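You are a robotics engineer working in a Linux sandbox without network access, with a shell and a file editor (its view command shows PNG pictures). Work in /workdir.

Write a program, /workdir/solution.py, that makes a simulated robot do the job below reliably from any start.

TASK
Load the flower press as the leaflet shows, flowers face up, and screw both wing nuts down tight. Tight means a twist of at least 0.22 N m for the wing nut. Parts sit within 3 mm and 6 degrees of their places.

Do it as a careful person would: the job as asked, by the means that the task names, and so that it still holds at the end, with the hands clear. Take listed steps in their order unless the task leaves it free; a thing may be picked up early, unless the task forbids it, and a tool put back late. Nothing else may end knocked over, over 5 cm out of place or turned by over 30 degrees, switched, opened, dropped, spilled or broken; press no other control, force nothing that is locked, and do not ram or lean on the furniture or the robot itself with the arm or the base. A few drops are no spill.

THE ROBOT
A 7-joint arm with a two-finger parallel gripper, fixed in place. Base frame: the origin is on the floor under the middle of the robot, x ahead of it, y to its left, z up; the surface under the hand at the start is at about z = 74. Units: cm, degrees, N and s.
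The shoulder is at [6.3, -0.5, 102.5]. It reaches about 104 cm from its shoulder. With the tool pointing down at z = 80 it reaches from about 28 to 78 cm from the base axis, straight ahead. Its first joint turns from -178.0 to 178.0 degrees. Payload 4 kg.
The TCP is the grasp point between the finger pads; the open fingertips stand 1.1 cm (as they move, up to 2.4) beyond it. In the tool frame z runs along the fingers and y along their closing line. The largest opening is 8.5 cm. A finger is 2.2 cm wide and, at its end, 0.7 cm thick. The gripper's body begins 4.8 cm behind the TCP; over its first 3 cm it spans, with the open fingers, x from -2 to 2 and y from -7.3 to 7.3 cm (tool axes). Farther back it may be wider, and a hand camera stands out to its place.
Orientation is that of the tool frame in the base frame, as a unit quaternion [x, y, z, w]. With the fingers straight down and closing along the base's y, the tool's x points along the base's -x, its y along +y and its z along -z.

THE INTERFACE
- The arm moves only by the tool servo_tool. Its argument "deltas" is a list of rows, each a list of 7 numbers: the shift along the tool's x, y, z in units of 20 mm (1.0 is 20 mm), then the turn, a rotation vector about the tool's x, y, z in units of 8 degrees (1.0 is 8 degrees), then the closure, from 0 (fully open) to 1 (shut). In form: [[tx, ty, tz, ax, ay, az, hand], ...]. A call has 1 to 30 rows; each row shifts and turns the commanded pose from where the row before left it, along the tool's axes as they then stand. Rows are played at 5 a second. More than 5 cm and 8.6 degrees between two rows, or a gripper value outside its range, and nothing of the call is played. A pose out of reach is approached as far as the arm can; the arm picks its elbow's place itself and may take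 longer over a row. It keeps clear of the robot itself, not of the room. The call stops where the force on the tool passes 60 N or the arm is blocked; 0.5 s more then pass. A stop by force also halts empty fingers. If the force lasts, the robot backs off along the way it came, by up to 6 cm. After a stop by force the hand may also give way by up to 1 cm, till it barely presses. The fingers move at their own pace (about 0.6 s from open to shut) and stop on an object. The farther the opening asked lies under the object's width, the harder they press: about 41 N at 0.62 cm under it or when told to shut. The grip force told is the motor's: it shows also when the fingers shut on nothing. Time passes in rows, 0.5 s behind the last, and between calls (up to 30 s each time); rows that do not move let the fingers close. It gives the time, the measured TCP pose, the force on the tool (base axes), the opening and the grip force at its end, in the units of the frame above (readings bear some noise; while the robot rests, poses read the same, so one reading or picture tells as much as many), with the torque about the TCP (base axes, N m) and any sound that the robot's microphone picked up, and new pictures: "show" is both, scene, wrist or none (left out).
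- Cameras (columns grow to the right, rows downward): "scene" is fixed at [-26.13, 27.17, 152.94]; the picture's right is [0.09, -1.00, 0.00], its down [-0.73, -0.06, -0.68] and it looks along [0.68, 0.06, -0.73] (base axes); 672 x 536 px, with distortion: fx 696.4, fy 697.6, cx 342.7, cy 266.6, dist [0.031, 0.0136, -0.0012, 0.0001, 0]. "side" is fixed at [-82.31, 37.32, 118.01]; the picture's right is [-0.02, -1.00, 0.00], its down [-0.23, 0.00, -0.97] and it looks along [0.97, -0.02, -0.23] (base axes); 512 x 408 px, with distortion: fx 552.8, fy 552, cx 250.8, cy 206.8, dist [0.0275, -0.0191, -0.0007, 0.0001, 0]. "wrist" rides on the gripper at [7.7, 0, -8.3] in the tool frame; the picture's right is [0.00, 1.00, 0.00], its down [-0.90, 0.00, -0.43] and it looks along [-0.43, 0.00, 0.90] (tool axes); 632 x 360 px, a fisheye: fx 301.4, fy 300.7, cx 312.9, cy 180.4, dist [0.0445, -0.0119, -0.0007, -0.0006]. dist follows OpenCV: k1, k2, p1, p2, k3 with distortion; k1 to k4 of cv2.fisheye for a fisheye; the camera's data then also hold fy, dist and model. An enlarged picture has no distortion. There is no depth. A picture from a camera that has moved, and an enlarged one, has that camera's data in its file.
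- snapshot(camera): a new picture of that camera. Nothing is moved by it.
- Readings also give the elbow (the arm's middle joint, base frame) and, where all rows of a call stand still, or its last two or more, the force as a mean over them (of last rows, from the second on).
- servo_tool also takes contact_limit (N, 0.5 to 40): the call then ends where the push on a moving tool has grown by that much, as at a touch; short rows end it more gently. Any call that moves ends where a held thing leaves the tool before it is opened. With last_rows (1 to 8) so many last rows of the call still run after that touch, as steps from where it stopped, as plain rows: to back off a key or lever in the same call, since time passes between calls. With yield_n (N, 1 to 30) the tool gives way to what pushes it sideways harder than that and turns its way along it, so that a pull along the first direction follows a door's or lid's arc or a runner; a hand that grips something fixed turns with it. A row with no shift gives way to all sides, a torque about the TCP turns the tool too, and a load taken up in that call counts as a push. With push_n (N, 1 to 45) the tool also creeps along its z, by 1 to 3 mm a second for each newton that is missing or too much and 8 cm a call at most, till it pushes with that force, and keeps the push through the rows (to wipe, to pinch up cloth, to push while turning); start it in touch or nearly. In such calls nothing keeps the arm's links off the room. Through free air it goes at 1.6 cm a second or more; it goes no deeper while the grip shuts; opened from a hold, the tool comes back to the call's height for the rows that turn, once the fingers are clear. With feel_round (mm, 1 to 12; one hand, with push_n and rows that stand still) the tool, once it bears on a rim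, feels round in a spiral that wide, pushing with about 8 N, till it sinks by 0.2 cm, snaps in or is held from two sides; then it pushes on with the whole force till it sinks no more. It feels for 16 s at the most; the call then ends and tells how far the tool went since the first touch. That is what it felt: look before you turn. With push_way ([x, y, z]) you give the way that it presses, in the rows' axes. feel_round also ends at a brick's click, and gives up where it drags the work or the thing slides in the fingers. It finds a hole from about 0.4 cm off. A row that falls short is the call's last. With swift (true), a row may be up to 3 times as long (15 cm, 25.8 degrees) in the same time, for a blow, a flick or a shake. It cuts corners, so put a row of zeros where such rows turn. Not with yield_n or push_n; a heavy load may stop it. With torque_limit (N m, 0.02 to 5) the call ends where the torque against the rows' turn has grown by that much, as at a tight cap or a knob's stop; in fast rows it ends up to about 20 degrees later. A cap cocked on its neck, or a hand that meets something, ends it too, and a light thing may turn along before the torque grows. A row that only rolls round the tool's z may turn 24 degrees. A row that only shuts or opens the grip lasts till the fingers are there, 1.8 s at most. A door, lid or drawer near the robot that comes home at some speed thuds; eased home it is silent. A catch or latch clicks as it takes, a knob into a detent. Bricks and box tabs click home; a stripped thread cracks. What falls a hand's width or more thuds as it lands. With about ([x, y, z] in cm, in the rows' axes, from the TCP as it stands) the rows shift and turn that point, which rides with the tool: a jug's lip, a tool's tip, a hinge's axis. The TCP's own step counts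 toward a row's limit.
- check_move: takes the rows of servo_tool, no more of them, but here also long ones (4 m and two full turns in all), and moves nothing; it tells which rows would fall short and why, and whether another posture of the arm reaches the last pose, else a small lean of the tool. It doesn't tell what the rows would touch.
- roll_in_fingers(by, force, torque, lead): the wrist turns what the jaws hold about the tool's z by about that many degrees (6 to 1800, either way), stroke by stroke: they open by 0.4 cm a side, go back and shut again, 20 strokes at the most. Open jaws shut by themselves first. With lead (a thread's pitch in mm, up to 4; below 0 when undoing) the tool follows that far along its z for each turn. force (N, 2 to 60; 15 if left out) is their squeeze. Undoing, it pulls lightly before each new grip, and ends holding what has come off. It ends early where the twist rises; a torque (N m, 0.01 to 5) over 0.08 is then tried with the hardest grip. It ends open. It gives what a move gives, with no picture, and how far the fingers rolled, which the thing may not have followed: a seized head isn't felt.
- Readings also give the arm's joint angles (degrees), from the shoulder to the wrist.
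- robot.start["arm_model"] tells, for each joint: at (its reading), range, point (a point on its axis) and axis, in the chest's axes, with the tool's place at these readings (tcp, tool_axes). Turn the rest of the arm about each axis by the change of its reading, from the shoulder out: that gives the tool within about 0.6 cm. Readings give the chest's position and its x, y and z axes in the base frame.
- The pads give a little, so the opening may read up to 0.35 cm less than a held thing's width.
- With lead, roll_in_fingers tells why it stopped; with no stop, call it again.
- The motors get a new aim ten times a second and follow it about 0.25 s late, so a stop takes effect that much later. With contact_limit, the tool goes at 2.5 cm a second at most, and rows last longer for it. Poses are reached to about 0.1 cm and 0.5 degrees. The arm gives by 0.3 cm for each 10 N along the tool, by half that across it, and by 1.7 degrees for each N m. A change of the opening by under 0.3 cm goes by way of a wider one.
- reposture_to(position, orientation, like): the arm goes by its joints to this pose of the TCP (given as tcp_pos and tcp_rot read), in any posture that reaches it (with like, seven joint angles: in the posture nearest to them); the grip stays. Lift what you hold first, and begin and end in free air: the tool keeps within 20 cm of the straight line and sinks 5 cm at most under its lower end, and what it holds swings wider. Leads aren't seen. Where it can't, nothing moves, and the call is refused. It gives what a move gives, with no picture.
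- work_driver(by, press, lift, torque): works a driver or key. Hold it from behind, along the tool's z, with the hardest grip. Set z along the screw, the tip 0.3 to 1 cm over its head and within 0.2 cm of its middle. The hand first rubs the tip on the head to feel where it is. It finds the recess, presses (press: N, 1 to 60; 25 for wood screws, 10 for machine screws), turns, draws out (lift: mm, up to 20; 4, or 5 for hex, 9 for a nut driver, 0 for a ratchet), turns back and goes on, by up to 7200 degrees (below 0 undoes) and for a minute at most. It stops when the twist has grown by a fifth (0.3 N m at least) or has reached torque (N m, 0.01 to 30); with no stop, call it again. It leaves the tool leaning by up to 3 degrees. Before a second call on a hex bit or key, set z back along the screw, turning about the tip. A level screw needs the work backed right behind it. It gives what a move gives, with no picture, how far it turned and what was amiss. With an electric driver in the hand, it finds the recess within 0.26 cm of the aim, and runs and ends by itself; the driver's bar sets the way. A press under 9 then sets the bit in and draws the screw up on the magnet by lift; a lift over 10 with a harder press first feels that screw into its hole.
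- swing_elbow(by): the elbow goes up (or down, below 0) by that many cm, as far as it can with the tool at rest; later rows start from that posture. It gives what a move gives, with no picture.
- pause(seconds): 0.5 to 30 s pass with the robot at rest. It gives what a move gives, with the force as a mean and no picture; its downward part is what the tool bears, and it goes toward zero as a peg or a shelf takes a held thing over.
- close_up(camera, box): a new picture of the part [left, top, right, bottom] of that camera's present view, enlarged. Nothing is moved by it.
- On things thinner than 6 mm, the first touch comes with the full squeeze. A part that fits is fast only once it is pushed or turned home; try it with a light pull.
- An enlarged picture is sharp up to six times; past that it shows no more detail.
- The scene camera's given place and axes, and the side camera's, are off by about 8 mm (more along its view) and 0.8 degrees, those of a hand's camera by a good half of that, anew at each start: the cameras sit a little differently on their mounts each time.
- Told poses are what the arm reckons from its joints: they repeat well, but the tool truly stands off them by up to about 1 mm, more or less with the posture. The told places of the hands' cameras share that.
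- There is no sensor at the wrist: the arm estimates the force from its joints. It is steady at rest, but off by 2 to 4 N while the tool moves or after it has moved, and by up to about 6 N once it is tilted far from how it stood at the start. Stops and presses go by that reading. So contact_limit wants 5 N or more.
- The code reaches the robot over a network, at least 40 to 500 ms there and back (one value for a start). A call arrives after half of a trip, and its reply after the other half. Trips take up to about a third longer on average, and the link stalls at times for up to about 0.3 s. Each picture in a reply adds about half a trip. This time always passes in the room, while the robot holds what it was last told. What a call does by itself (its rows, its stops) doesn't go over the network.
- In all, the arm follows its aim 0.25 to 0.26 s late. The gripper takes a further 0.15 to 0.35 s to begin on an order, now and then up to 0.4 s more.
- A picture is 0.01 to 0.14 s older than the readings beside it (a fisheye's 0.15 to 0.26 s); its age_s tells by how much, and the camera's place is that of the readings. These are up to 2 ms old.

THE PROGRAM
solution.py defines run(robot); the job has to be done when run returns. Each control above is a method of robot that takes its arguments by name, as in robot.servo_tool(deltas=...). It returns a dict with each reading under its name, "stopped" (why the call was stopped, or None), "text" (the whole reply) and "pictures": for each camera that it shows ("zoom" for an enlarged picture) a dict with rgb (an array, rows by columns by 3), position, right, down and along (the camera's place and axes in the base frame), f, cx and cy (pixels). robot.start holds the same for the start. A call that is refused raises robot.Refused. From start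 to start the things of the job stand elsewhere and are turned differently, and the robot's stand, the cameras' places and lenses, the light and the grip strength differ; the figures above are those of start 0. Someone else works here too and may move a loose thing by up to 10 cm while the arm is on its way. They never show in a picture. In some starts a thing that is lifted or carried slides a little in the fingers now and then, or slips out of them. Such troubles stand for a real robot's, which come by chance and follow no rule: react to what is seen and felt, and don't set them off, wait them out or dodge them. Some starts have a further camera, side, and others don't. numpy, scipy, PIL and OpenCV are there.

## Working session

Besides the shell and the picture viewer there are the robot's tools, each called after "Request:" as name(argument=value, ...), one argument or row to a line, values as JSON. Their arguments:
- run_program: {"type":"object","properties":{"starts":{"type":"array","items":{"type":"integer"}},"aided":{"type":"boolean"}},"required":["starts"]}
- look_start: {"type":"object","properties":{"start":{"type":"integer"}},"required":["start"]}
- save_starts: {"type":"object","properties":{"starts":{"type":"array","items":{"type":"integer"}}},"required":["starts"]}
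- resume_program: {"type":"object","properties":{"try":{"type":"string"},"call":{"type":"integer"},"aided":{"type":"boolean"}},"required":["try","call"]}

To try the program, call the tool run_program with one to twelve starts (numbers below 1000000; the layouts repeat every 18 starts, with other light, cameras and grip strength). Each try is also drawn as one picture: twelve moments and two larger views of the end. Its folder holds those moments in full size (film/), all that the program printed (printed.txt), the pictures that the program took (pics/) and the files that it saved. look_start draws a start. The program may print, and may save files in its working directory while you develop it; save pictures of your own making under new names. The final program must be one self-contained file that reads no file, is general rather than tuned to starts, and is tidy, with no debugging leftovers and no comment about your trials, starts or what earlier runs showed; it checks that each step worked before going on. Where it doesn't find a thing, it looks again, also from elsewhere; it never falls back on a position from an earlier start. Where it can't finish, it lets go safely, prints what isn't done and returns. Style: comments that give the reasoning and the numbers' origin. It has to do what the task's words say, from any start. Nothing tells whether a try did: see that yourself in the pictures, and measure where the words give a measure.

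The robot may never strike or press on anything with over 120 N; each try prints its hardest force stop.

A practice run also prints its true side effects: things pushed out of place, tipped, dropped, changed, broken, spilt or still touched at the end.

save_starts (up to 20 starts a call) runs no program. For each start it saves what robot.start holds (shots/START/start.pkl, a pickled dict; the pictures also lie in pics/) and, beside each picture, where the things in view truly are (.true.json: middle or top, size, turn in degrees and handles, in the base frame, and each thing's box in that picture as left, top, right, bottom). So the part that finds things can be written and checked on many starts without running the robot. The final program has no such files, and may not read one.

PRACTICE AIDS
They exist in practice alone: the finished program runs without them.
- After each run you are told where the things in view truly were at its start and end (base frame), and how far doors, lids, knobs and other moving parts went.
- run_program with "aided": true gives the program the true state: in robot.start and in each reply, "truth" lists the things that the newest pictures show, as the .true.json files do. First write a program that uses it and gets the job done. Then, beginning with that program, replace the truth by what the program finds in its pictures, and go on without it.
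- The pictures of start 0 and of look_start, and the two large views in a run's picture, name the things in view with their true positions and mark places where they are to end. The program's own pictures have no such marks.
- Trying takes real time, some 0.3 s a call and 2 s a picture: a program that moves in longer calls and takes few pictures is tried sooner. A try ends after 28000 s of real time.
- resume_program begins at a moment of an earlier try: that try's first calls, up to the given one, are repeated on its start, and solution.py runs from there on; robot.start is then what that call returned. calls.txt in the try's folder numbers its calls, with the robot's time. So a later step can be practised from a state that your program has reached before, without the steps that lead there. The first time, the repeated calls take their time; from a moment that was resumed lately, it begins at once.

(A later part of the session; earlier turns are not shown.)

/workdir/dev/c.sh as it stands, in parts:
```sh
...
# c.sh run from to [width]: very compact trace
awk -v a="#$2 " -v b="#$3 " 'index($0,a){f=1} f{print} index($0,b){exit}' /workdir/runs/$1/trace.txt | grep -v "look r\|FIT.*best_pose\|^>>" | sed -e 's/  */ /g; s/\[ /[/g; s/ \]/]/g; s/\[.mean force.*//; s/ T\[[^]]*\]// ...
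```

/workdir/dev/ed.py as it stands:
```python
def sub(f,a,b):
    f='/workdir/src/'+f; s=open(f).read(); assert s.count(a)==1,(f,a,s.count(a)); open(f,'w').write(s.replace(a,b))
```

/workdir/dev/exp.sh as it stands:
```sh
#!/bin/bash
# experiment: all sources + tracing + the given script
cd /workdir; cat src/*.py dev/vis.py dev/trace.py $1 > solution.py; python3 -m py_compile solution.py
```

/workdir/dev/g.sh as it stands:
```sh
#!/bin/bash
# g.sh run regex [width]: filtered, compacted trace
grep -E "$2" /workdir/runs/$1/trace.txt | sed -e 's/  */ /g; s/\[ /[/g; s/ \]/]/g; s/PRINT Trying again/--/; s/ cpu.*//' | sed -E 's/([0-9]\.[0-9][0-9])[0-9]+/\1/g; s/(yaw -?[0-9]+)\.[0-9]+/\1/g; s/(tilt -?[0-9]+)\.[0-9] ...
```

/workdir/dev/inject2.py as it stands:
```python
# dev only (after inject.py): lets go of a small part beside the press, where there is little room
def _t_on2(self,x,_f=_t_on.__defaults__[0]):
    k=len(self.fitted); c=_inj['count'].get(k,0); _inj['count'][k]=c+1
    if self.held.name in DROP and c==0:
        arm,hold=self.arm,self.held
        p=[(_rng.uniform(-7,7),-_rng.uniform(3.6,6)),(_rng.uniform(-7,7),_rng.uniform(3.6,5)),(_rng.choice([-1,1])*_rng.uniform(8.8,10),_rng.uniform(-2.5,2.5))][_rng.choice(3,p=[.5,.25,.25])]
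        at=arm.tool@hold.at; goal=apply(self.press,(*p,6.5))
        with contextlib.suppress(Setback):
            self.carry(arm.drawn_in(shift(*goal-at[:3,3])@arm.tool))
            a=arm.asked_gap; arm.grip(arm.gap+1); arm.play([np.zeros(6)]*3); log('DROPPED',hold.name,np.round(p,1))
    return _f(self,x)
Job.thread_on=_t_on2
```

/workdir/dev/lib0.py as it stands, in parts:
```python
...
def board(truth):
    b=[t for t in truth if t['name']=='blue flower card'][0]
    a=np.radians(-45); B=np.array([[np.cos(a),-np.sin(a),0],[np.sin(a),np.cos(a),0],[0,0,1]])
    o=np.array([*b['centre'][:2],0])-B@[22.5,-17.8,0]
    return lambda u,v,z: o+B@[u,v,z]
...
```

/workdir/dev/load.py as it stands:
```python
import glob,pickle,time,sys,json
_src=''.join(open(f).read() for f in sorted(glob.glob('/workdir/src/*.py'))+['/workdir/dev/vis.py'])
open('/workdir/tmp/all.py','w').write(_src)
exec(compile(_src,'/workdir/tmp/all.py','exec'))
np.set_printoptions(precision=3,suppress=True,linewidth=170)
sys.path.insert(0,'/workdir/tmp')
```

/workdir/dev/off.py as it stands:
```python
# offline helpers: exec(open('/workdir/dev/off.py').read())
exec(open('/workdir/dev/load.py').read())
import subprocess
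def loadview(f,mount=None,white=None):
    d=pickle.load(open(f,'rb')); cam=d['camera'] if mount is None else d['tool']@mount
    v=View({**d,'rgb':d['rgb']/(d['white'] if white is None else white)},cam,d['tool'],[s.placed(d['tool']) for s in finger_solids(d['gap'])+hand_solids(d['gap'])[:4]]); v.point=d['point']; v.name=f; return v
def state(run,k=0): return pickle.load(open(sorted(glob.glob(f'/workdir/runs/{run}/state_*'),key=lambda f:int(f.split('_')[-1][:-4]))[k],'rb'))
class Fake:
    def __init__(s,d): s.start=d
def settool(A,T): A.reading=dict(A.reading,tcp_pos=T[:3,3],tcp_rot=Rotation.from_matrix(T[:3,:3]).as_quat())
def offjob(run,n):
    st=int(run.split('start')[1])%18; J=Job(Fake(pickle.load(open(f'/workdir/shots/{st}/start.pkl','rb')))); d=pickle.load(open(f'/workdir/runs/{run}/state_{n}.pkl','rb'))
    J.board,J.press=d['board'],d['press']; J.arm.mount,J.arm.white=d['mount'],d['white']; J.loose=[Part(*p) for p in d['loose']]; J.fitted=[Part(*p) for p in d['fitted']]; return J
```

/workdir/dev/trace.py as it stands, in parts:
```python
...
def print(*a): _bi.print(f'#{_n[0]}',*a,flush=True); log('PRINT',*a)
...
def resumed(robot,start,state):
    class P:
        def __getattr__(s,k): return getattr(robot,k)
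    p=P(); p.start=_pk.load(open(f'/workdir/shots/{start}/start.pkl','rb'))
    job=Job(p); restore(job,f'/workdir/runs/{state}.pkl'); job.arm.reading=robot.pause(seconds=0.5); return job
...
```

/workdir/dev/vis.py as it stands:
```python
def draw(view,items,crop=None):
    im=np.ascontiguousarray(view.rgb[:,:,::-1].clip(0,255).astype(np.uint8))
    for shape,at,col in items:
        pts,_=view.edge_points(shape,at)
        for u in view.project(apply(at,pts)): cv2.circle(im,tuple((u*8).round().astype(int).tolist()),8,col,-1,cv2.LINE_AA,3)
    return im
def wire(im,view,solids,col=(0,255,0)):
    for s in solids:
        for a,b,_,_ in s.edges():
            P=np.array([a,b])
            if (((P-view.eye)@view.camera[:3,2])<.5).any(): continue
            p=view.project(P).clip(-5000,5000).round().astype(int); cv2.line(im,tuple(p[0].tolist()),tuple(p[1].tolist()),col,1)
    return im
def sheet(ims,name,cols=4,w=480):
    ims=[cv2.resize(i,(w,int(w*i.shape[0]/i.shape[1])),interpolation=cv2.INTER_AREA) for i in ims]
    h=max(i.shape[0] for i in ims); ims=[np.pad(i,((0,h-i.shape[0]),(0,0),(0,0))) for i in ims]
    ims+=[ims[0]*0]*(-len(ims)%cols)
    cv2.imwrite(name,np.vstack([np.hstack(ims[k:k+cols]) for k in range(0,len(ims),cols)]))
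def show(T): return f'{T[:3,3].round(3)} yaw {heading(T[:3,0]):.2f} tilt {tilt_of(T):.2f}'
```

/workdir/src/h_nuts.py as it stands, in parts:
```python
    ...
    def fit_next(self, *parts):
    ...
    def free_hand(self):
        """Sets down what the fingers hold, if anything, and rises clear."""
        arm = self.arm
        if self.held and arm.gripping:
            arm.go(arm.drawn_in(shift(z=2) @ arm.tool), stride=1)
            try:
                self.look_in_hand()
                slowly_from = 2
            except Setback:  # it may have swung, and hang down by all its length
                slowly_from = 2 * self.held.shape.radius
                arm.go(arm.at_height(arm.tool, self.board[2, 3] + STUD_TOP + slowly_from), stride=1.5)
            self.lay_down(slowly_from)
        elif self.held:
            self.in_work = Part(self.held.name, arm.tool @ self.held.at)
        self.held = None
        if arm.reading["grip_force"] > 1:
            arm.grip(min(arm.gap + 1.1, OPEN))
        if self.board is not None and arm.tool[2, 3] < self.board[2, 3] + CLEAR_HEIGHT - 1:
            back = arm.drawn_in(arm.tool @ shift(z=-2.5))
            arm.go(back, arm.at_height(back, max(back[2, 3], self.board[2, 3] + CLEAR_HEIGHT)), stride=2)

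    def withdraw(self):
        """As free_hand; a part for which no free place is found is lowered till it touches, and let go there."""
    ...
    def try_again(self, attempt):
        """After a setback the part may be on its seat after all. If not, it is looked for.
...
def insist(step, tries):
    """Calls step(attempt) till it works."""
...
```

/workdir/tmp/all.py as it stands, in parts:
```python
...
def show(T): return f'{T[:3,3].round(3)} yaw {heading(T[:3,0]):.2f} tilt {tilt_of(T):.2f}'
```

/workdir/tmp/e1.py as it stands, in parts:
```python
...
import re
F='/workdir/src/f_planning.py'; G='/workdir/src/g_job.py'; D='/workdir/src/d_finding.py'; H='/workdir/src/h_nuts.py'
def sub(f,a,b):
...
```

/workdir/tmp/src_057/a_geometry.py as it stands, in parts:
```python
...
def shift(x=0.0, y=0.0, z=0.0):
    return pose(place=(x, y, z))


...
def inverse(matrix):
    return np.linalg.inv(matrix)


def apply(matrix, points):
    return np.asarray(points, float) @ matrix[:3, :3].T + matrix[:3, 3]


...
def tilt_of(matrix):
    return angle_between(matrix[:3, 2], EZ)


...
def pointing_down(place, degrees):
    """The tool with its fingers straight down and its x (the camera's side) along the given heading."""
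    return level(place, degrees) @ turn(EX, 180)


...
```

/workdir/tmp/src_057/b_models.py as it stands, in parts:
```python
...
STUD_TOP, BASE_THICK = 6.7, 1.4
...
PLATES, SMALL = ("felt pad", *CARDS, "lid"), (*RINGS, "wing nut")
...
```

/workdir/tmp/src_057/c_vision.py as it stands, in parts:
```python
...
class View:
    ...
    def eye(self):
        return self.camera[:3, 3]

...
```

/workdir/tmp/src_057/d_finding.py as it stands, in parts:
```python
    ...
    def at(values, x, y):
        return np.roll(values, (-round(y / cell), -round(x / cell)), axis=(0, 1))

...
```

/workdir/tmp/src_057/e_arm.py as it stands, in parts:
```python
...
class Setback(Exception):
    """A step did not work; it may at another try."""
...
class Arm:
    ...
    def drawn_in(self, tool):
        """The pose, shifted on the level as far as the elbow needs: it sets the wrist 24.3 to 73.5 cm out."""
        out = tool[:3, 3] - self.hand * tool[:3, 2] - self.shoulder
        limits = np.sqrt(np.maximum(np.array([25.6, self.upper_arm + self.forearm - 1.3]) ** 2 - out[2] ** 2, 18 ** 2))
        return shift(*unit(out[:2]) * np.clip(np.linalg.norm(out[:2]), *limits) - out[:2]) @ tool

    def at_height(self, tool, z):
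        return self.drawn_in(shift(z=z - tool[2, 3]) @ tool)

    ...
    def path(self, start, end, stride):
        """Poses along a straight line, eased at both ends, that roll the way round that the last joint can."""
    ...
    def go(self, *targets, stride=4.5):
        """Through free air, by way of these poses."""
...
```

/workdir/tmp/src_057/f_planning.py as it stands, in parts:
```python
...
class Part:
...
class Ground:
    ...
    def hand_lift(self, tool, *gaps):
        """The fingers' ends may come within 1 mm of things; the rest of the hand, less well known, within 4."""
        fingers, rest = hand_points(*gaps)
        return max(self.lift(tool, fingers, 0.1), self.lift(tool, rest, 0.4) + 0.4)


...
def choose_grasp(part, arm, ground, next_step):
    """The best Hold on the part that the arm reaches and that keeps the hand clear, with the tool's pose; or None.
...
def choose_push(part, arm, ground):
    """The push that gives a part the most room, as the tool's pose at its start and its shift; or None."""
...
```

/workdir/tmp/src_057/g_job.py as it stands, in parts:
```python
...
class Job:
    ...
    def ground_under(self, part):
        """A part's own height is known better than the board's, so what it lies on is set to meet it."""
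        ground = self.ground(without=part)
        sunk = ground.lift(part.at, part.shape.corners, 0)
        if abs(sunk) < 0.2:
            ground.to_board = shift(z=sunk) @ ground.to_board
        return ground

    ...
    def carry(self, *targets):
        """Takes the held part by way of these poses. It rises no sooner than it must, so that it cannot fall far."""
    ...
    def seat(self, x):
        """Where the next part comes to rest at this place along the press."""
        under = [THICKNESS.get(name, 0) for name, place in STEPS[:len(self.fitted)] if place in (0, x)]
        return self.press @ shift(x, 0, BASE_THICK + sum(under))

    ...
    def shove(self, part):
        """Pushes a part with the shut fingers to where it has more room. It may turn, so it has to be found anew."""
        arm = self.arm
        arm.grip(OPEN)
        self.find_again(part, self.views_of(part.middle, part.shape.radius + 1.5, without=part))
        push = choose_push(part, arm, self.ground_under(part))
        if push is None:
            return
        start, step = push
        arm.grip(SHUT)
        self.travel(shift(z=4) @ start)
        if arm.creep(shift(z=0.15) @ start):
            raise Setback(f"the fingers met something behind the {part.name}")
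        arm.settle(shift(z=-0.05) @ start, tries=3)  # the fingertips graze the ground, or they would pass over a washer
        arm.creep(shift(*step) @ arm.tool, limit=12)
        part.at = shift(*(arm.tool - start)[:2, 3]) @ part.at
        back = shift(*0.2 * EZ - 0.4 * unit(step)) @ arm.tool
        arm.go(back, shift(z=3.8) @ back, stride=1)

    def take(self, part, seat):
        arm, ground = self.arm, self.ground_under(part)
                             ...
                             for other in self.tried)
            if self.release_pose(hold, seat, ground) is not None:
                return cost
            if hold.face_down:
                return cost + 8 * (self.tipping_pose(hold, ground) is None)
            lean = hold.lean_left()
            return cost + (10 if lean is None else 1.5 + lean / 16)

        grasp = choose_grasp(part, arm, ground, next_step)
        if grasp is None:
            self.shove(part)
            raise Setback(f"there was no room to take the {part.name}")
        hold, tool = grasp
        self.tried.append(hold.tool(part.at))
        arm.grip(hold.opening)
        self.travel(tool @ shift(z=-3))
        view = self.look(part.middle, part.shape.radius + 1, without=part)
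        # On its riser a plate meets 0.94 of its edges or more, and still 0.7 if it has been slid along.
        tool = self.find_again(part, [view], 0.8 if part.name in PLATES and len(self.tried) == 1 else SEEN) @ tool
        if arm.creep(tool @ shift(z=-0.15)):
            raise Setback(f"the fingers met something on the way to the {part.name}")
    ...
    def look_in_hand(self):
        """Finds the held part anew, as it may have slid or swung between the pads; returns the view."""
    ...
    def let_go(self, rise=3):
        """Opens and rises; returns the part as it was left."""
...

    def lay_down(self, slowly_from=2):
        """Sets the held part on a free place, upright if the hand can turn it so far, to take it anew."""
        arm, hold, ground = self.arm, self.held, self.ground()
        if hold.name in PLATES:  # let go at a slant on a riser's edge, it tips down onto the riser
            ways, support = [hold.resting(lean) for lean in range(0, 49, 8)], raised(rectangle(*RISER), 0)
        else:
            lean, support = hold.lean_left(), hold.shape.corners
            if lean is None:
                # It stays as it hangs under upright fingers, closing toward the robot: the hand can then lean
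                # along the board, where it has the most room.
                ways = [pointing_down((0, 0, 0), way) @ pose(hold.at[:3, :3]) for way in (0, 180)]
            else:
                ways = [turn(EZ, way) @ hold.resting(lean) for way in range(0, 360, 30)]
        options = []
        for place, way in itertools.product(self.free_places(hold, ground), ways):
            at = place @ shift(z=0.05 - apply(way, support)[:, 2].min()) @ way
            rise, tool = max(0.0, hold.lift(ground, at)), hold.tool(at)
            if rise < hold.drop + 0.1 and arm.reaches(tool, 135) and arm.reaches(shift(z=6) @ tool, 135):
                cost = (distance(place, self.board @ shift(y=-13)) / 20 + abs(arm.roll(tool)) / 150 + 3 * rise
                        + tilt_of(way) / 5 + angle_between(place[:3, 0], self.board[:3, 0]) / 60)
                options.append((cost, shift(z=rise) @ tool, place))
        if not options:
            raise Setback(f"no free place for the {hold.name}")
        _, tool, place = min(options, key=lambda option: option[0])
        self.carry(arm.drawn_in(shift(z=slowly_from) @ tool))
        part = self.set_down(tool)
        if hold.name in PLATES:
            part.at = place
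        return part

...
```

```bash
cd /workdir; sed -n 118,150p runs/057_start13/trace.txt | sed -e 's/  */ /g; s/\[.mean force.*//; s/ _play//; s/T\[[^]]*\]//; s/j\[[^]]*\]//' | cut -c1-175; dev/g.sh 057_start13 '^(DROPPED|TRUE [pfbly][ielu][nldue][ktl ]|FOUND (pink|felt|face|lid|blue|yell)|GRASP|PUSH|PRINT|>> (lay_down|turn_over|shove))' 150 | head -60; ls runs/057_start13/views | sed -n 18,30p | tr '\n' ' '
```

```text
 #53 t152.0 n=3 p[36.14, 57.34, 77.57] F[-0.2, -0.5, 0.9]  gap 6.11 0.1  
 #54 t153.2 n=1 p[36.15, 57.35, 77.58] F[1.0, -0.2, 2.3]  gap 4.99 8.2  
 #55 t154.8 n=5 p[36.11, 57.33, 79.03] F[-0.3, -1.5, -0.2]  gap 4.99 8.0  
>> thread_on 0 cpu 72
 #56 t158.8 follow n=15 p[51.09, 45.03, 84.71] F[-1.1, -0.8, 0.5]  gap 5.73 0.1  
 #57 t160.2 n=3 p[51.09, 45.03, 84.72] F[-1.3, 0.4, 0.3]  gap 4.99 8.0  
DROPPED felt pad 10 16 [-3.201 0.013 7.921] yaw -0.40 tilt 0.23
!! thread_on: the arm stopped short (None)
!! fit_next: the arm stopped short (None)
PRINT Trying again: the arm stopped short (None).
>> try_again 1 cpu 72
>> free_hand cpu 72
 #58 t162.2 n=7 p[51.1, 45.01, 86.74] F[0.2, -1.2, 0.1]  gap 4.99 8.7  
 #59 look r=9
FIT 52 look_in_hand felt pad share 0.11 at [-3.26 -0.006 9.708] yaw -0.99 tilt 2.13 moved [-0.065 0.048 -0.232] [ 0.1 -2.3 -0.6]
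 #60 t165.9 n=12 p[51.04, 45.07, 97.59] F[-0.6, -2.1, 0.1]  gap 4.99 8.3  
>> lay_down 15.816447135814036 cpu 73
 #61 t169.7 n=25 p[40.96, 54.73, 86.55] F[0.7, -0.8, 2.4]  gap 5.63 30.0  stopped in row 15: the force on the tool passed its limit at 70 N (the readings are from after the st
!! lay_down: the arm stopped short (stopped in row 15: the force on the tool passed its limit at 70 N (the readings are from after the stop); the commanded pose is now the mea
!! free_hand: the arm stopped short (stopped in row 15: the force on the tool passed its limit at 70 N (the readings are from after the stop); the commanded pose is now the me
 #62 t171.0 n=30 {'contact_limit': 7} p[40.9, 54.77, 86.55] F[0.6, 0.4, 0.9]  gap 5.63 29.8  stopped in row 4: the force on the tool changed by as much as was asked; the comma
 #63 t172.2 n=1 p[40.91, 54.76, 86.51] F[0.6, 1.0, 1.2]  gap 6.14 0.0  
 #64 t174.2 n=7 p[40.94, 54.7, 89.5] F[-1.0, 1.0, 1.5]  gap 6.14 0.0  
>> free_hand cpu 73
>> check_seated felt pad 0 1 cpu 73
 #65 t175.6 n=1 p[40.93, 54.7, 89.5] F[-1.5, 0.8, 1.6]  gap 8.51 0.0  
 #66 t179.5 n=16 p[51.9, 41.36, 88.83] F[-2.0, 1.4, 0.1]  gap 8.51 0.1  
 #67 look r=9
FIT 53 check_seated other share 0.39 at [-0.01 -0.019 -0.013] yaw -0.02 tilt 0.00 moved [-0.047 -0.013 0. ] [ 0. 0. -0.]
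FIT 54 check_seated felt pad share 0.38 at [0.01 0.014 1.365] yaw 0.03 tilt 0.09 moved [-0.009 -0.004 -0.022] [-0. 0.1 0. ]
LOOKS [4.995 0.135 0.317 0. ]
LOOKS [5.021 0.143 0.28 0. ]
!! check_seated: the felt pad does not lie on its seat
GRASP felt pad w 5.00 open 6.10 tool [-22.47 -1.81 2.49] yaw -179 tilt 180 roll -73 in hand [0. 0. 1.69] yaw -180 tilt 180 next 0.0
DROPPED felt pad 10 16 [-3.20 0.01 7.92] yaw -0 tilt 0
--: the arm stopped short (None).
>> lay_down 15.81
TRUE felt pad [-10.4 -0.4 4.3] yaw 0 tilt 32
FOUND face plain,turned (np.True_, np.False_)
FOUND felt pad [-10.4 -0.5 4.2] 048] yaw 0 tilt 32 [71, 83]
GRASP felt pad w 5.00 open 6.10 tool [-10.59 -0.45 5.70] yaw -179 tilt 173 roll -85 in hand [-0.08 0. 1.67] yaw -180 tilt 154 next 0.0
GRASP yellow card w 5.00 open 6.10 tool [22.44 -9.80 2.50] yaw 179 tilt 180 roll -115 in hand [-0. 0. 1.69] yaw -180 tilt 180 next 0.0
GRASP felt pad w 5.00 open 6.10 tool [-22.31 6.2 2.44] yaw -179 tilt 173 roll -72 in hand [-0.02 0. 1.69] yaw -180 tilt 173 next 0.0
DROPPED felt pad 17 17 [0.05 0.00 8.00] yaw -0 tilt 0
--: the felt pad has slipped from the fingers.
GRASP blue card w 5.00 open 6.10 tool [22.46 -17.82 2.46] yaw 0 tilt 180 roll 61 in hand [0. 0. 1.69] yaw 0 tilt 180 next 0.0
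DROPPED blue card 19 21 [0.01 -0.09 8.04] yaw -0 tilt 0
--: the blue card has slipped from the fingers.
FOUND face plain,turned (np.False_, np.False_)
FOUND blue card [0.5 -3.3 1.9] 86] yaw -0 tilt 41 [161, 173]
GRASP none [0.54 -3.22 1.78] yaw -0 tilt 41
>> shove
PUSH blue card [0.56 -3.32 1.72] yaw -0 tilt 43 ('[-9.63 -4.81 2.46] yaw 90 tilt 180', array([6., 0., 0.]))
--: there was no room to take the blue card.
FOUND face plain,turned (np.False_, np.False_)
FOUND blue card [5.4 -4.6 1.4] 06] yaw -0 tilt 30 [192, 204]
GRASP blue card w 4.79 open 5.89 tool [11.82 -4.82 2.53] yaw 179 tilt 169 roll -105 in hand [6.40 0.04 1.25] yaw -180 tilt 160 next 2.5
--: the blue card has slipped from the fingers.
FOUND face plain,turned (np.False_, np.False_)
FOUND blue card [5.4 -4.8 1.2] 71] yaw -0 tilt 26 [219, 231]
GRASP blue card w 4.68 open 5.78 tool [10.19 -4.87 2.14] yaw -0 tilt 177 roll 78 in hand [-4.8 -0.05 1.07] yaw 0 tilt 156 next 3.0
>> lay_down
--: the arm stopped short (stopped in row 11: the held thing left the tool; the commanded pose is now the measured one).
FOUND face plain,turned (np.False_, np.False_)
FOUND blue card [18.7 -14.7 0.8] 23] yaw -13 tilt 7 [271, 283]
GRASP blue card w 5.00 open 6.10 tool [23.36 -15.67 2.68] yaw -13 tilt 172 roll 75 in hand [-4.79 0. 2.07] yaw 0 tilt 178 next 0.0
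GRASP felt pad w 5.00 open 6.10 tool [-22.46 -9.80 2.50] yaw 0 tilt 180 roll 110 in hand [-0. -0. 1.69] yaw 0 tilt 180 next 0.0
GRASP pink card w 5.00 open 6.10 tool [22.44 -1.81 2.49] yaw 0 tilt 180 roll 67 in hand [-0. -0. 1.69] yaw 0 tilt 180 next 0.0
GRASP felt pad w 5.00 open 6.10 tool [-22.47 -17.78 2.50] yaw 0 tilt 180 roll 113 in hand [0. 0. 1.69] yaw 0 tilt 180 next 0.0
DROPPED felt pad 13 22 [-9.60 0.09 7.95] yaw -0 tilt 0
--: the arm stopped short (None).
TRUE felt pad [-12.6 0.4 4.] yaw 0 tilt 28
FOUND face plain,turned (np.True_, np.True_)
FOUND felt pad [-12.6 0.3 3.9] 83] yaw -0 tilt 28 [367, 379]
GRASP felt pad w 5.00 open 6.10 tool [-12.40 0.63 5.29] yaw 171 tilt 164 roll -70 in hand [-0.10 0. 1.66] yaw 180 tilt 147 next 0.0
DROPPED flagged lid
GRASP lid w 5.00 open 6.10 tool [16.73 6.16 2.31] yaw -0 tilt 138 roll 62 in hand [3.23 0. 4.97] yaw -0 tilt 138 next 0.0
>> turn_over
TRUE lid [-19.4 -17.6 1.4] yaw 180 tilt 180
FOUND face plain,turned (np.True_, np.True_)
FOUND lid [-19.3 -17.6 1.3] .8] yaw 0 tilt 0 [420, 432]
GRASP lid w 5.00 open 6.10 tool [-25.07 -17.66 2.33] yaw -179 tilt 138 roll -65 in hand [-3.23 -0. 4.97] yaw 180 tilt 138 next 0.0
>> turn_over
TRUE lid [-19.4 -9.8 1.4] yaw 0 tilt 0
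FOUND face plain,turned (np.False_, np.True_)
FOUND lid [-19.4 -9.8 1.3] .757] yaw 0 tilt 0 [447, 459]
GRASP lid w 5.00 open 6.10 tool [-19.43 -9.79 2.45] yaw -179 tilt 180 roll -73 in hand [0. 0. 1.69] yaw -180 tilt 180 next 0.0
DROPPED lid 11 19 [-7.35 0.05 7.87] yaw -0 tilt 0
--: the arm stopped short (None).
TRUE lid [-11.6 0.1 3.6] yaw 0 tilt 11
FOUND face plain,turned (np.False_, np.True_)
FOUND lid [-11.6 0.1 3.5] 047] yaw 0 tilt 10 [477, 489]
GRASP lid w 5.00 open 6.10 tool [-11.78 0.05 4.72] yaw -179 tilt 172 roll -84 in hand [-0.03 -0. 1.69] yaw -180 tilt 176 next 0.0
0039.pkl 0041.pkl 0043.pkl 0045.pkl 0047.pkl 0050.pkl 0059.pkl 0067.pkl 0071.pkl 0073.pkl 0075.pkl 0077.pkl 0079.pkl 
```

```bash
cd /workdir; python3 - <<'E'
import sys; sys.path.insert(0,'/workdir/dev')
from ed import sub
sub('g_job.py','''    def lay_down(self, slowly_from=2):
        """Sets the held part on a free place, upright if the hand can turn it so far, to take it anew."""
''','''    def lay_down(self, seen=True):
        """Sets the held part on a free place, upright if the hand can turn it so far, to take it anew.

        One that was not seen in the hand may have swung and hang down by all its length, so it is carried that
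        high, and lowered by touch.
        """
''')
sub('g_job.py','''        self.carry(arm.drawn_in(shift(z=slowly_from) @ tool))
''','''        if seen:
            self.carry(arm.drawn_in(shift(z=2) @ tool))
        else:
            height = self.board[2, 3] + STUD_TOP + 2 * hold.shape.radius + 2
            arm.go(arm.at_height(arm.tool, height), stride=1.5)
            arm.go(arm.at_height(tool, height), stride=2)
''')
sub('h_nuts.py','''            try:
                self.look_in_hand()
                slowly_from = 2
            except Setback:  # it may have swung, and hang down by all its length
                slowly_from = 2 * self.held.shape.radius
                arm.go(arm.at_height(arm.tool, self.board[2, 3] + STUD_TOP + slowly_from), stride=1.5)
            self.lay_down(slowly_from)
        elif self.held:
            self.in_work = Part(self.held.name, arm.tool @ self.held.at)
        self.held = None
        if arm.reading["grip_force"] > 1:
''','''            seen = False
            with contextlib.suppress(Setback):
                seen = bool(self.look_in_hand())
            self.lay_down(seen)
        elif self.held:  # it may still hang between the pads
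            self.let_go(0)
        if arm.reading["grip_force"] > 1:
''')
E
ls runs/057_start9/state_* | sed 's/.*state_//' | sort -n | tr '\n' ' '; cat > tmp/t6.py <<'E'
exec(open('/workdir/dev/off.py').read())
J=offjob('057_start9',224); part=[p for p in J.loose if p.name=='blue card'][0]
settool(J.arm,J.board@pointing_down((0,-7,23),90))
g=J.ground_under(part); seat=J.seat(0)
_a=attitudes
for lo,hi in((0,10),(15,30),(33,45),(45,60)):
    def attitudes(part,closing):
        for T in _a(part,closing):
            if lo<=abs(np.degrees(np.arcsin(T[2,0])))<=hi: yield T
    r=choose_grasp(part,J.arm,g,lambda h:0)
    if r: h,T=r; print(lo,hi,round(h.width,2),show(inverse(J.board)@T),'roll about card',np.degrees(np.arcsin(T[2,1])).round(),'|',show(h.at),g.hand_lift(T,h.width))
    else: print(lo,hi,None)
E
python3 tmp/t6.py
```

```text
46.pkl 74.pkl 122.pkl 140.pkl 174.pkl 196.pkl 224.pkl 253.pkl 307.pkl 335.pkl 362.pkl 0 10 4.68 [12.439 -3.194  2.565] yaw 12.04 tilt 170.30 roll about card -10.0 | [-4.805 -0.055  1.1  ] yaw 0.00 tilt 156.00 0.12653801075997206
15 30 4.54 [12.257 -3.173  2.646] yaw 14.19 tilt 158.27 roll about card -6.0 | [-3.905 -0.063  2.75 ] yaw 0.00 tilt 145.32 0.11677082274899186
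33 45 None
45 60 None
```

```bash
cd /workdir; cat > tmp/t6.py <<'E'
exec(open('/workdir/dev/off.py').read())
import time
for run,n in [('057_start9',224),('057_start9',307)]+[('057_start13',int(f.split('_')[-1][:-4])) for f in sorted(glob.glob('/workdir/runs/057_start13/state_*'))]:
    J=offjob(run,n); parts=[p for p in J.loose if p.name=='blue card' and tilt_of(p.at)>20]
    if not parts: continue
    part=parts[0]
    settool(J.arm,J.board@pointing_down((0,-7,23),90)); t=time.time()
    r=choose_push(part,J.arm,J.ground_under(part))
    print(run,n,show(inverse(J.board)@part.at),None if r is None else (show(inverse(J.board)@r[0]),(r[1]@J.board[:3,:3]).round(1)),round(time.time()-t))
E
python3 tmp/t6.py
```

```text
057_start9 224 [ 7.69  -3.962  1.49 ] yaw 11.98 tilt 33.70 ('[10.989  1.653  2.523] yaw -30.00 tilt 180.00', array([-1. , -1.7,  0. ])) 1
057_start9 307 [ 7.694 -4.188  1.417] yaw 10.51 tilt 31.59 ('[10.89   1.256  2.54 ] yaw -30.00 tilt 180.00', array([-1. , -1.7,  0. ])) 1
057_start13 173 [ 0.545 -3.224  1.786] yaw -0.38 tilt 41.95 ('[-9.598 -4.714  2.577] yaw 90.00 tilt 180.00', array([6., 0., 0.])) 3
057_start13 204 [ 5.425 -4.526  1.306] yaw -0.18 tilt 30.96 ('[-3.477 -5.995  2.439] yaw -0.00 tilt 180.00', array([6., 0., 0.])) 1
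057_start13 255 [ 5.396 -4.743  1.071] yaw -0.46 tilt 26.11 ('[-3.522 -6.202  2.43 ] yaw -0.00 tilt 180.00', array([6., 0., 0.])) 0
```

```bash
cd /workdir; python3 - <<'E'
import sys; sys.path.insert(0,'/workdir/dev')
from ed import sub
sub('g_job.py','''        """Pushes a part with the shut fingers to where it has more room. It may turn, so it has to be found anew."""
''','''        """Pushes a part with the shut fingers to where it has more room; says whether the hand could do that."""
''')
sub('g_job.py','''        if push is None:
            return
        start, step = push
''','''        if push is None:
            return False
        start, step = push
        self.tried.append(start)
''')
sub('g_job.py','''        arm.go(back, shift(z=3.8) @ back, stride=1)
''','''        arm.go(back, shift(z=3.8) @ back, stride=1)
        return True
''')
sub('g_job.py','''        grasp = choose_grasp(part, arm, ground, next_step)
        if grasp is None:
            self.shove(part)
            raise Setback(f"there was no room to take the {part.name}")
''','''        # The rounded fingertips slip off a long edge that lies on the board if the plate leans by over 26 degrees.
        # So every other try at such a plate is a push.
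        steep = (part.name in PLATES and 0.44 < abs(part.at[2, 1]) < 0.75
                 and apply(part.at, part.shape.corners)[:, 2].min() < self.board[2, 3] + 0.3)
        grasp = choose_grasp(part, arm, ground, next_step)
        if (grasp is None or steep and len(self.tried) % 2) and self.shove(part):
            raise Setback(f"the {part.name} lay badly and was pushed, so it has to be found anew")
        if grasp is None:
            raise Setback(f"there is no room to take the {part.name}")
''')
E
cat > dev/cont3.py <<'E'
# dev only: as cont.py, after one grasp
def _run(robot):
    job=resumed(robot,*FROM); job.tried=[np.eye(4)]
    try:
        while len(job.fitted)<UPTO: insist(lambda attempt: job.try_again(attempt) if attempt else job.fit_next(), 7)
    except Setback as e: print('STOPPED',e,len(job.fitted))
    with contextlib.suppress(Setback): job.withdraw()
E
(echo "FROM=(9,'057_start9/state_224'); UPTO=4"; cat dev/cont3.py) > tmp/x1.py; dev/exp.sh tmp/x1.py
```

```text
(no output)
```

Request:
resume_program(
  try="057_start9",
  call=224,
  aided=true,
)

```text
start 9: the program ran to its end; ended at 1130 s after 165 calls; force stops 0; side effects: none; picture: runs/058_start9/film.png
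truly, at the start (base frame, cm): felt pad middle [17.8, 53.2, 76.2], turned -45.0 degrees; yellow flower card middle [55.3, 27.0, 76.1], turned -45.0 degrees; felt pad middle [23.5, 58.8, 76.2], turned -45.0 degrees; blue flower card middle [49.6, 21.4, 76.1], turned -45.0 degrees; felt pad middle [29.1, 64.5, 76.2], turned -45.0 degrees; pink flower card middle [61.0, 32.7, 76.1], turned -45.0 degrees; felt pad middle [34.8, 70.1, 76.2], turned -45.0 degrees; press lid middle [66.6, 38.3, 76.5], turned -45.0 degrees; rubber buffer middle [58.7, 49.6, 75.6], turned 128.0 degrees; washer middle [37.6, 45.1, 76.2], turned 135.0 degrees; rubber buffer middle [26.7, 45.0, 75.6], turned -173.0 degrees; washer middle [41.6, 41.2, 76.2], turned 135.0 degrees; wing nut middle [45.0, 61.7, 76.1], turned -26.0 degrees; wing nut middle [41.2, 35.5, 76.1], turned 169.0 degrees; press base middle [46.3, 49.9, 78.5], turned -45.0 degrees; press board middle [49.9, 53.4, 75.1], turned -45.0 degrees
truly, at the end (base frame, cm): felt pad middle [17.8, 53.2, 76.2], turned -45.0 degrees; yellow flower card middle [46.4, 49.9, 77.1], turned -44.0 degrees; felt pad middle [23.5, 58.8, 76.2], turned -45.0 degrees; blue flower card middle [46.4, 49.8, 77.8], turned -44.0 degrees; felt pad middle [46.3, 49.8, 76.8], turned -44.0 degrees; pink flower card middle [61.1, 32.2, 76.1], turned -47.0 degrees; felt pad middle [46.4, 49.9, 77.5], turned -44.0 degrees; press lid middle [66.6, 38.3, 76.5], turned -45.0 degrees; rubber buffer middle [58.7, 49.6, 75.6], turned 128.0 degrees; washer middle [37.6, 45.1, 76.2], turned 135.0 degrees; rubber buffer middle [26.7, 45.0, 75.6], turned -173.0 degrees; washer middle [41.6, 41.2, 76.2], turned 135.0 degrees; wing nut middle [45.0, 61.7, 76.1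], turned -26.0 degrees; wing nut middle [41.2, 35.5, 76.1], turned 169.0 degrees; press base middle [46.3, 49.8, 78.5], turned -45.0 degrees; press board middle [49.9, 53.4, 75.1], turned -45.0 degrees
#15 Trying again: the blue card lay badly and was pushed, so it has to be found anew.
#42 Trying again: the blue card has slipped from the fingers.
#76 Trying again: the blue card lay badly and was pushed, so it has to be found anew.
#165 end cpu 176
```

```bash
cd /workdir; dev/g.sh 058_start9 '^(FOUND|GRASP|PUSH|PRINT|FIT.*find_again|>> (lay_down|turn_over|shove))|limit.: 12' 175
```

```text
GRASP blue card w 4.68 open 5.78 tool [12.43 -3.19 2.56] yaw -167 tilt 170 roll -108 in hand [4.80 0.05 1.1] yaw -180 tilt 156 next 3.0
>> shove
FIT 1 find_again blue card share 0.93 at [7.69 -3.97 1.45] yaw 11 tilt 35 moved [-0.00 -0.01 -0.03] [1.6 0.1 -0.2]
FIT 2 find_again blue card share 0.93 at [7.69 -3.97 1.45] yaw 11 tilt 35 moved [-0.00 -0.01 -0.03] [1.6 0.1 -0.2]
FIT 3 find_again blue card share 0.99 at [7.70 -3.97 1.45] yaw 11 tilt 34 moved [-0.00 -0.02 -0.03] [1.2 0.2 -0.3]
FIT 4 find_again blue card share 0.99 at [7.70 -3.97 1.45] yaw 11 tilt 34 moved [0.00 -0.00 0.06] [1.2 0.2 -0.3]
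PUSH blue card [7.70 -3.97 1.45] yaw 11 tilt 34 ('[10.96 1.56 2.48] yaw -30 tilt 180', array([-1. , -1.73, 0.]))
 #14 t674.4 follow n=10 {'contact_limit': 12} p[53.25, 42.76, 77.59] F[1.9, -0.6, 4.9] T[0.18, -0.3, 0.16] gap 0.64 0.0 j[42, 61, -40, 68, -94] ['mean force: [1.94, -0.54, 4.7
--: the blue card lay badly and was pushed, so it has to be found anew.
GRASP blue card w 4.54 open 5.64 tool [10.83 -4.01 2.28] yaw -170 tilt 175 roll -104 in hand [3.2 0.06 0.93] yaw -180 tilt 152 next 3.0
FIT 7 find_again blue card share 0.84 at [7.66 -4.36 1.34] yaw 9 tilt 31 moved [0.05 0.04 -0.00] [-0.6 -0.1 -0.]
FIT 8 find_again blue card share 0.85 at [7.66 -4.36 1.34] yaw 9 tilt 31 moved [0.01 -0.00 -0.04] [-0.6 -0.1 0.]
--: the blue card has slipped from the fingers.
GRASP blue card w 4.54 open 5.64 tool [12.45 -3.76 2.24] yaw -170 tilt 176 roll -105 in hand [4.80 0.06 0.89] yaw 180 tilt 152 next 3.0
>> shove
FIT 11 find_again blue card share 0.80 at [7.71 -4.40 1.28] yaw 9 tilt 31 moved [0.03 0.00 -0.06] [0.6 -0. -0.]
FIT 12 find_again blue card share 0.80 at [7.71 -4.40 1.28] yaw 9 tilt 31 moved [0.01 -0.02 -0.00] [0.6 -0. -0.]
FIT 13 find_again blue card share 0.99 at [7.70 -4.40 1.32] yaw 9 tilt 31 moved [0.02 0.01 -0.02] [0.1 0.1 -0.1]
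FIT 14 find_again blue card share 0.99 at [7.70 -4.40 1.32] yaw 9 tilt 31 moved [0.00 -0.01 0.03] [0.1 0.1 -0.1]
PUSH blue card [7.70 -4.40 1.32] yaw 9 tilt 31 ('[13.30 1.11 2.48] yaw -45 tilt 180', array([-1.41, -1.41, 0.]))
 #75 t880.1 follow n=10 {'contact_limit': 12} p[54.4, 41.28, 77.6] F[1.7, 0.5, 1.7] T[0.08, -0.06, 0.09] gap 0.72 0.0 j[51, 61, -49, 72, -104] ['mean force: [1.68, 0.38, 1.77]
--: the blue card lay badly and was pushed, so it has to be found anew.
GRASP blue card w 4.88 open 5.98 tool [10.92 -4.58 2.33] yaw 7 tilt 173 roll 78 in hand [-3.20 -0.03 1.38] yaw -0 tilt 164 next 2.5
FIT 62 find_again blue card share 0.97 at [7.64 -4.85 0.91] yaw 7 tilt 21 moved [-0.09 0.02 -0.05] [-0.3 0.3 -0.1]
FIT 63 find_again blue card share 0.97 at [7.64 -4.85 0.91] yaw 7 tilt 21 moved [0.00 0.03 -0.02] [-0.3 0.3 -0.1]
>> lay_down
GRASP blue card w 5.00 open 6.10 tool [22.5 -9.8 2.49] yaw -0 tilt 180 roll 74 in hand [-0. 0. 1.69] yaw 0 tilt 180 next 0.0
FIT 64 find_again blue card share 1.00 at [22.50 -9.82 0.79] yaw -0 tilt 0 moved [-0.01 -0.01 -0.00] [-0. 0.2 -0.4]
FIT 65 find_again blue card share 1.00 at [22.50 -9.82 0.79] yaw -0 tilt 0 moved [-0.01 -0.01 -0.00] [-0. 0.2 -0.4]
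PRINT end
```

```bash
cd /workdir; (echo "DROP=RINGS+('wing nut',); UPTO=14"; cat dev/inject.py dev/inject2.py) > tmp/x1.py; dev/exp.sh tmp/x1.py; rm -rf tmp/src_059; cp -r src tmp/src_059
```

```text
(no output)
```

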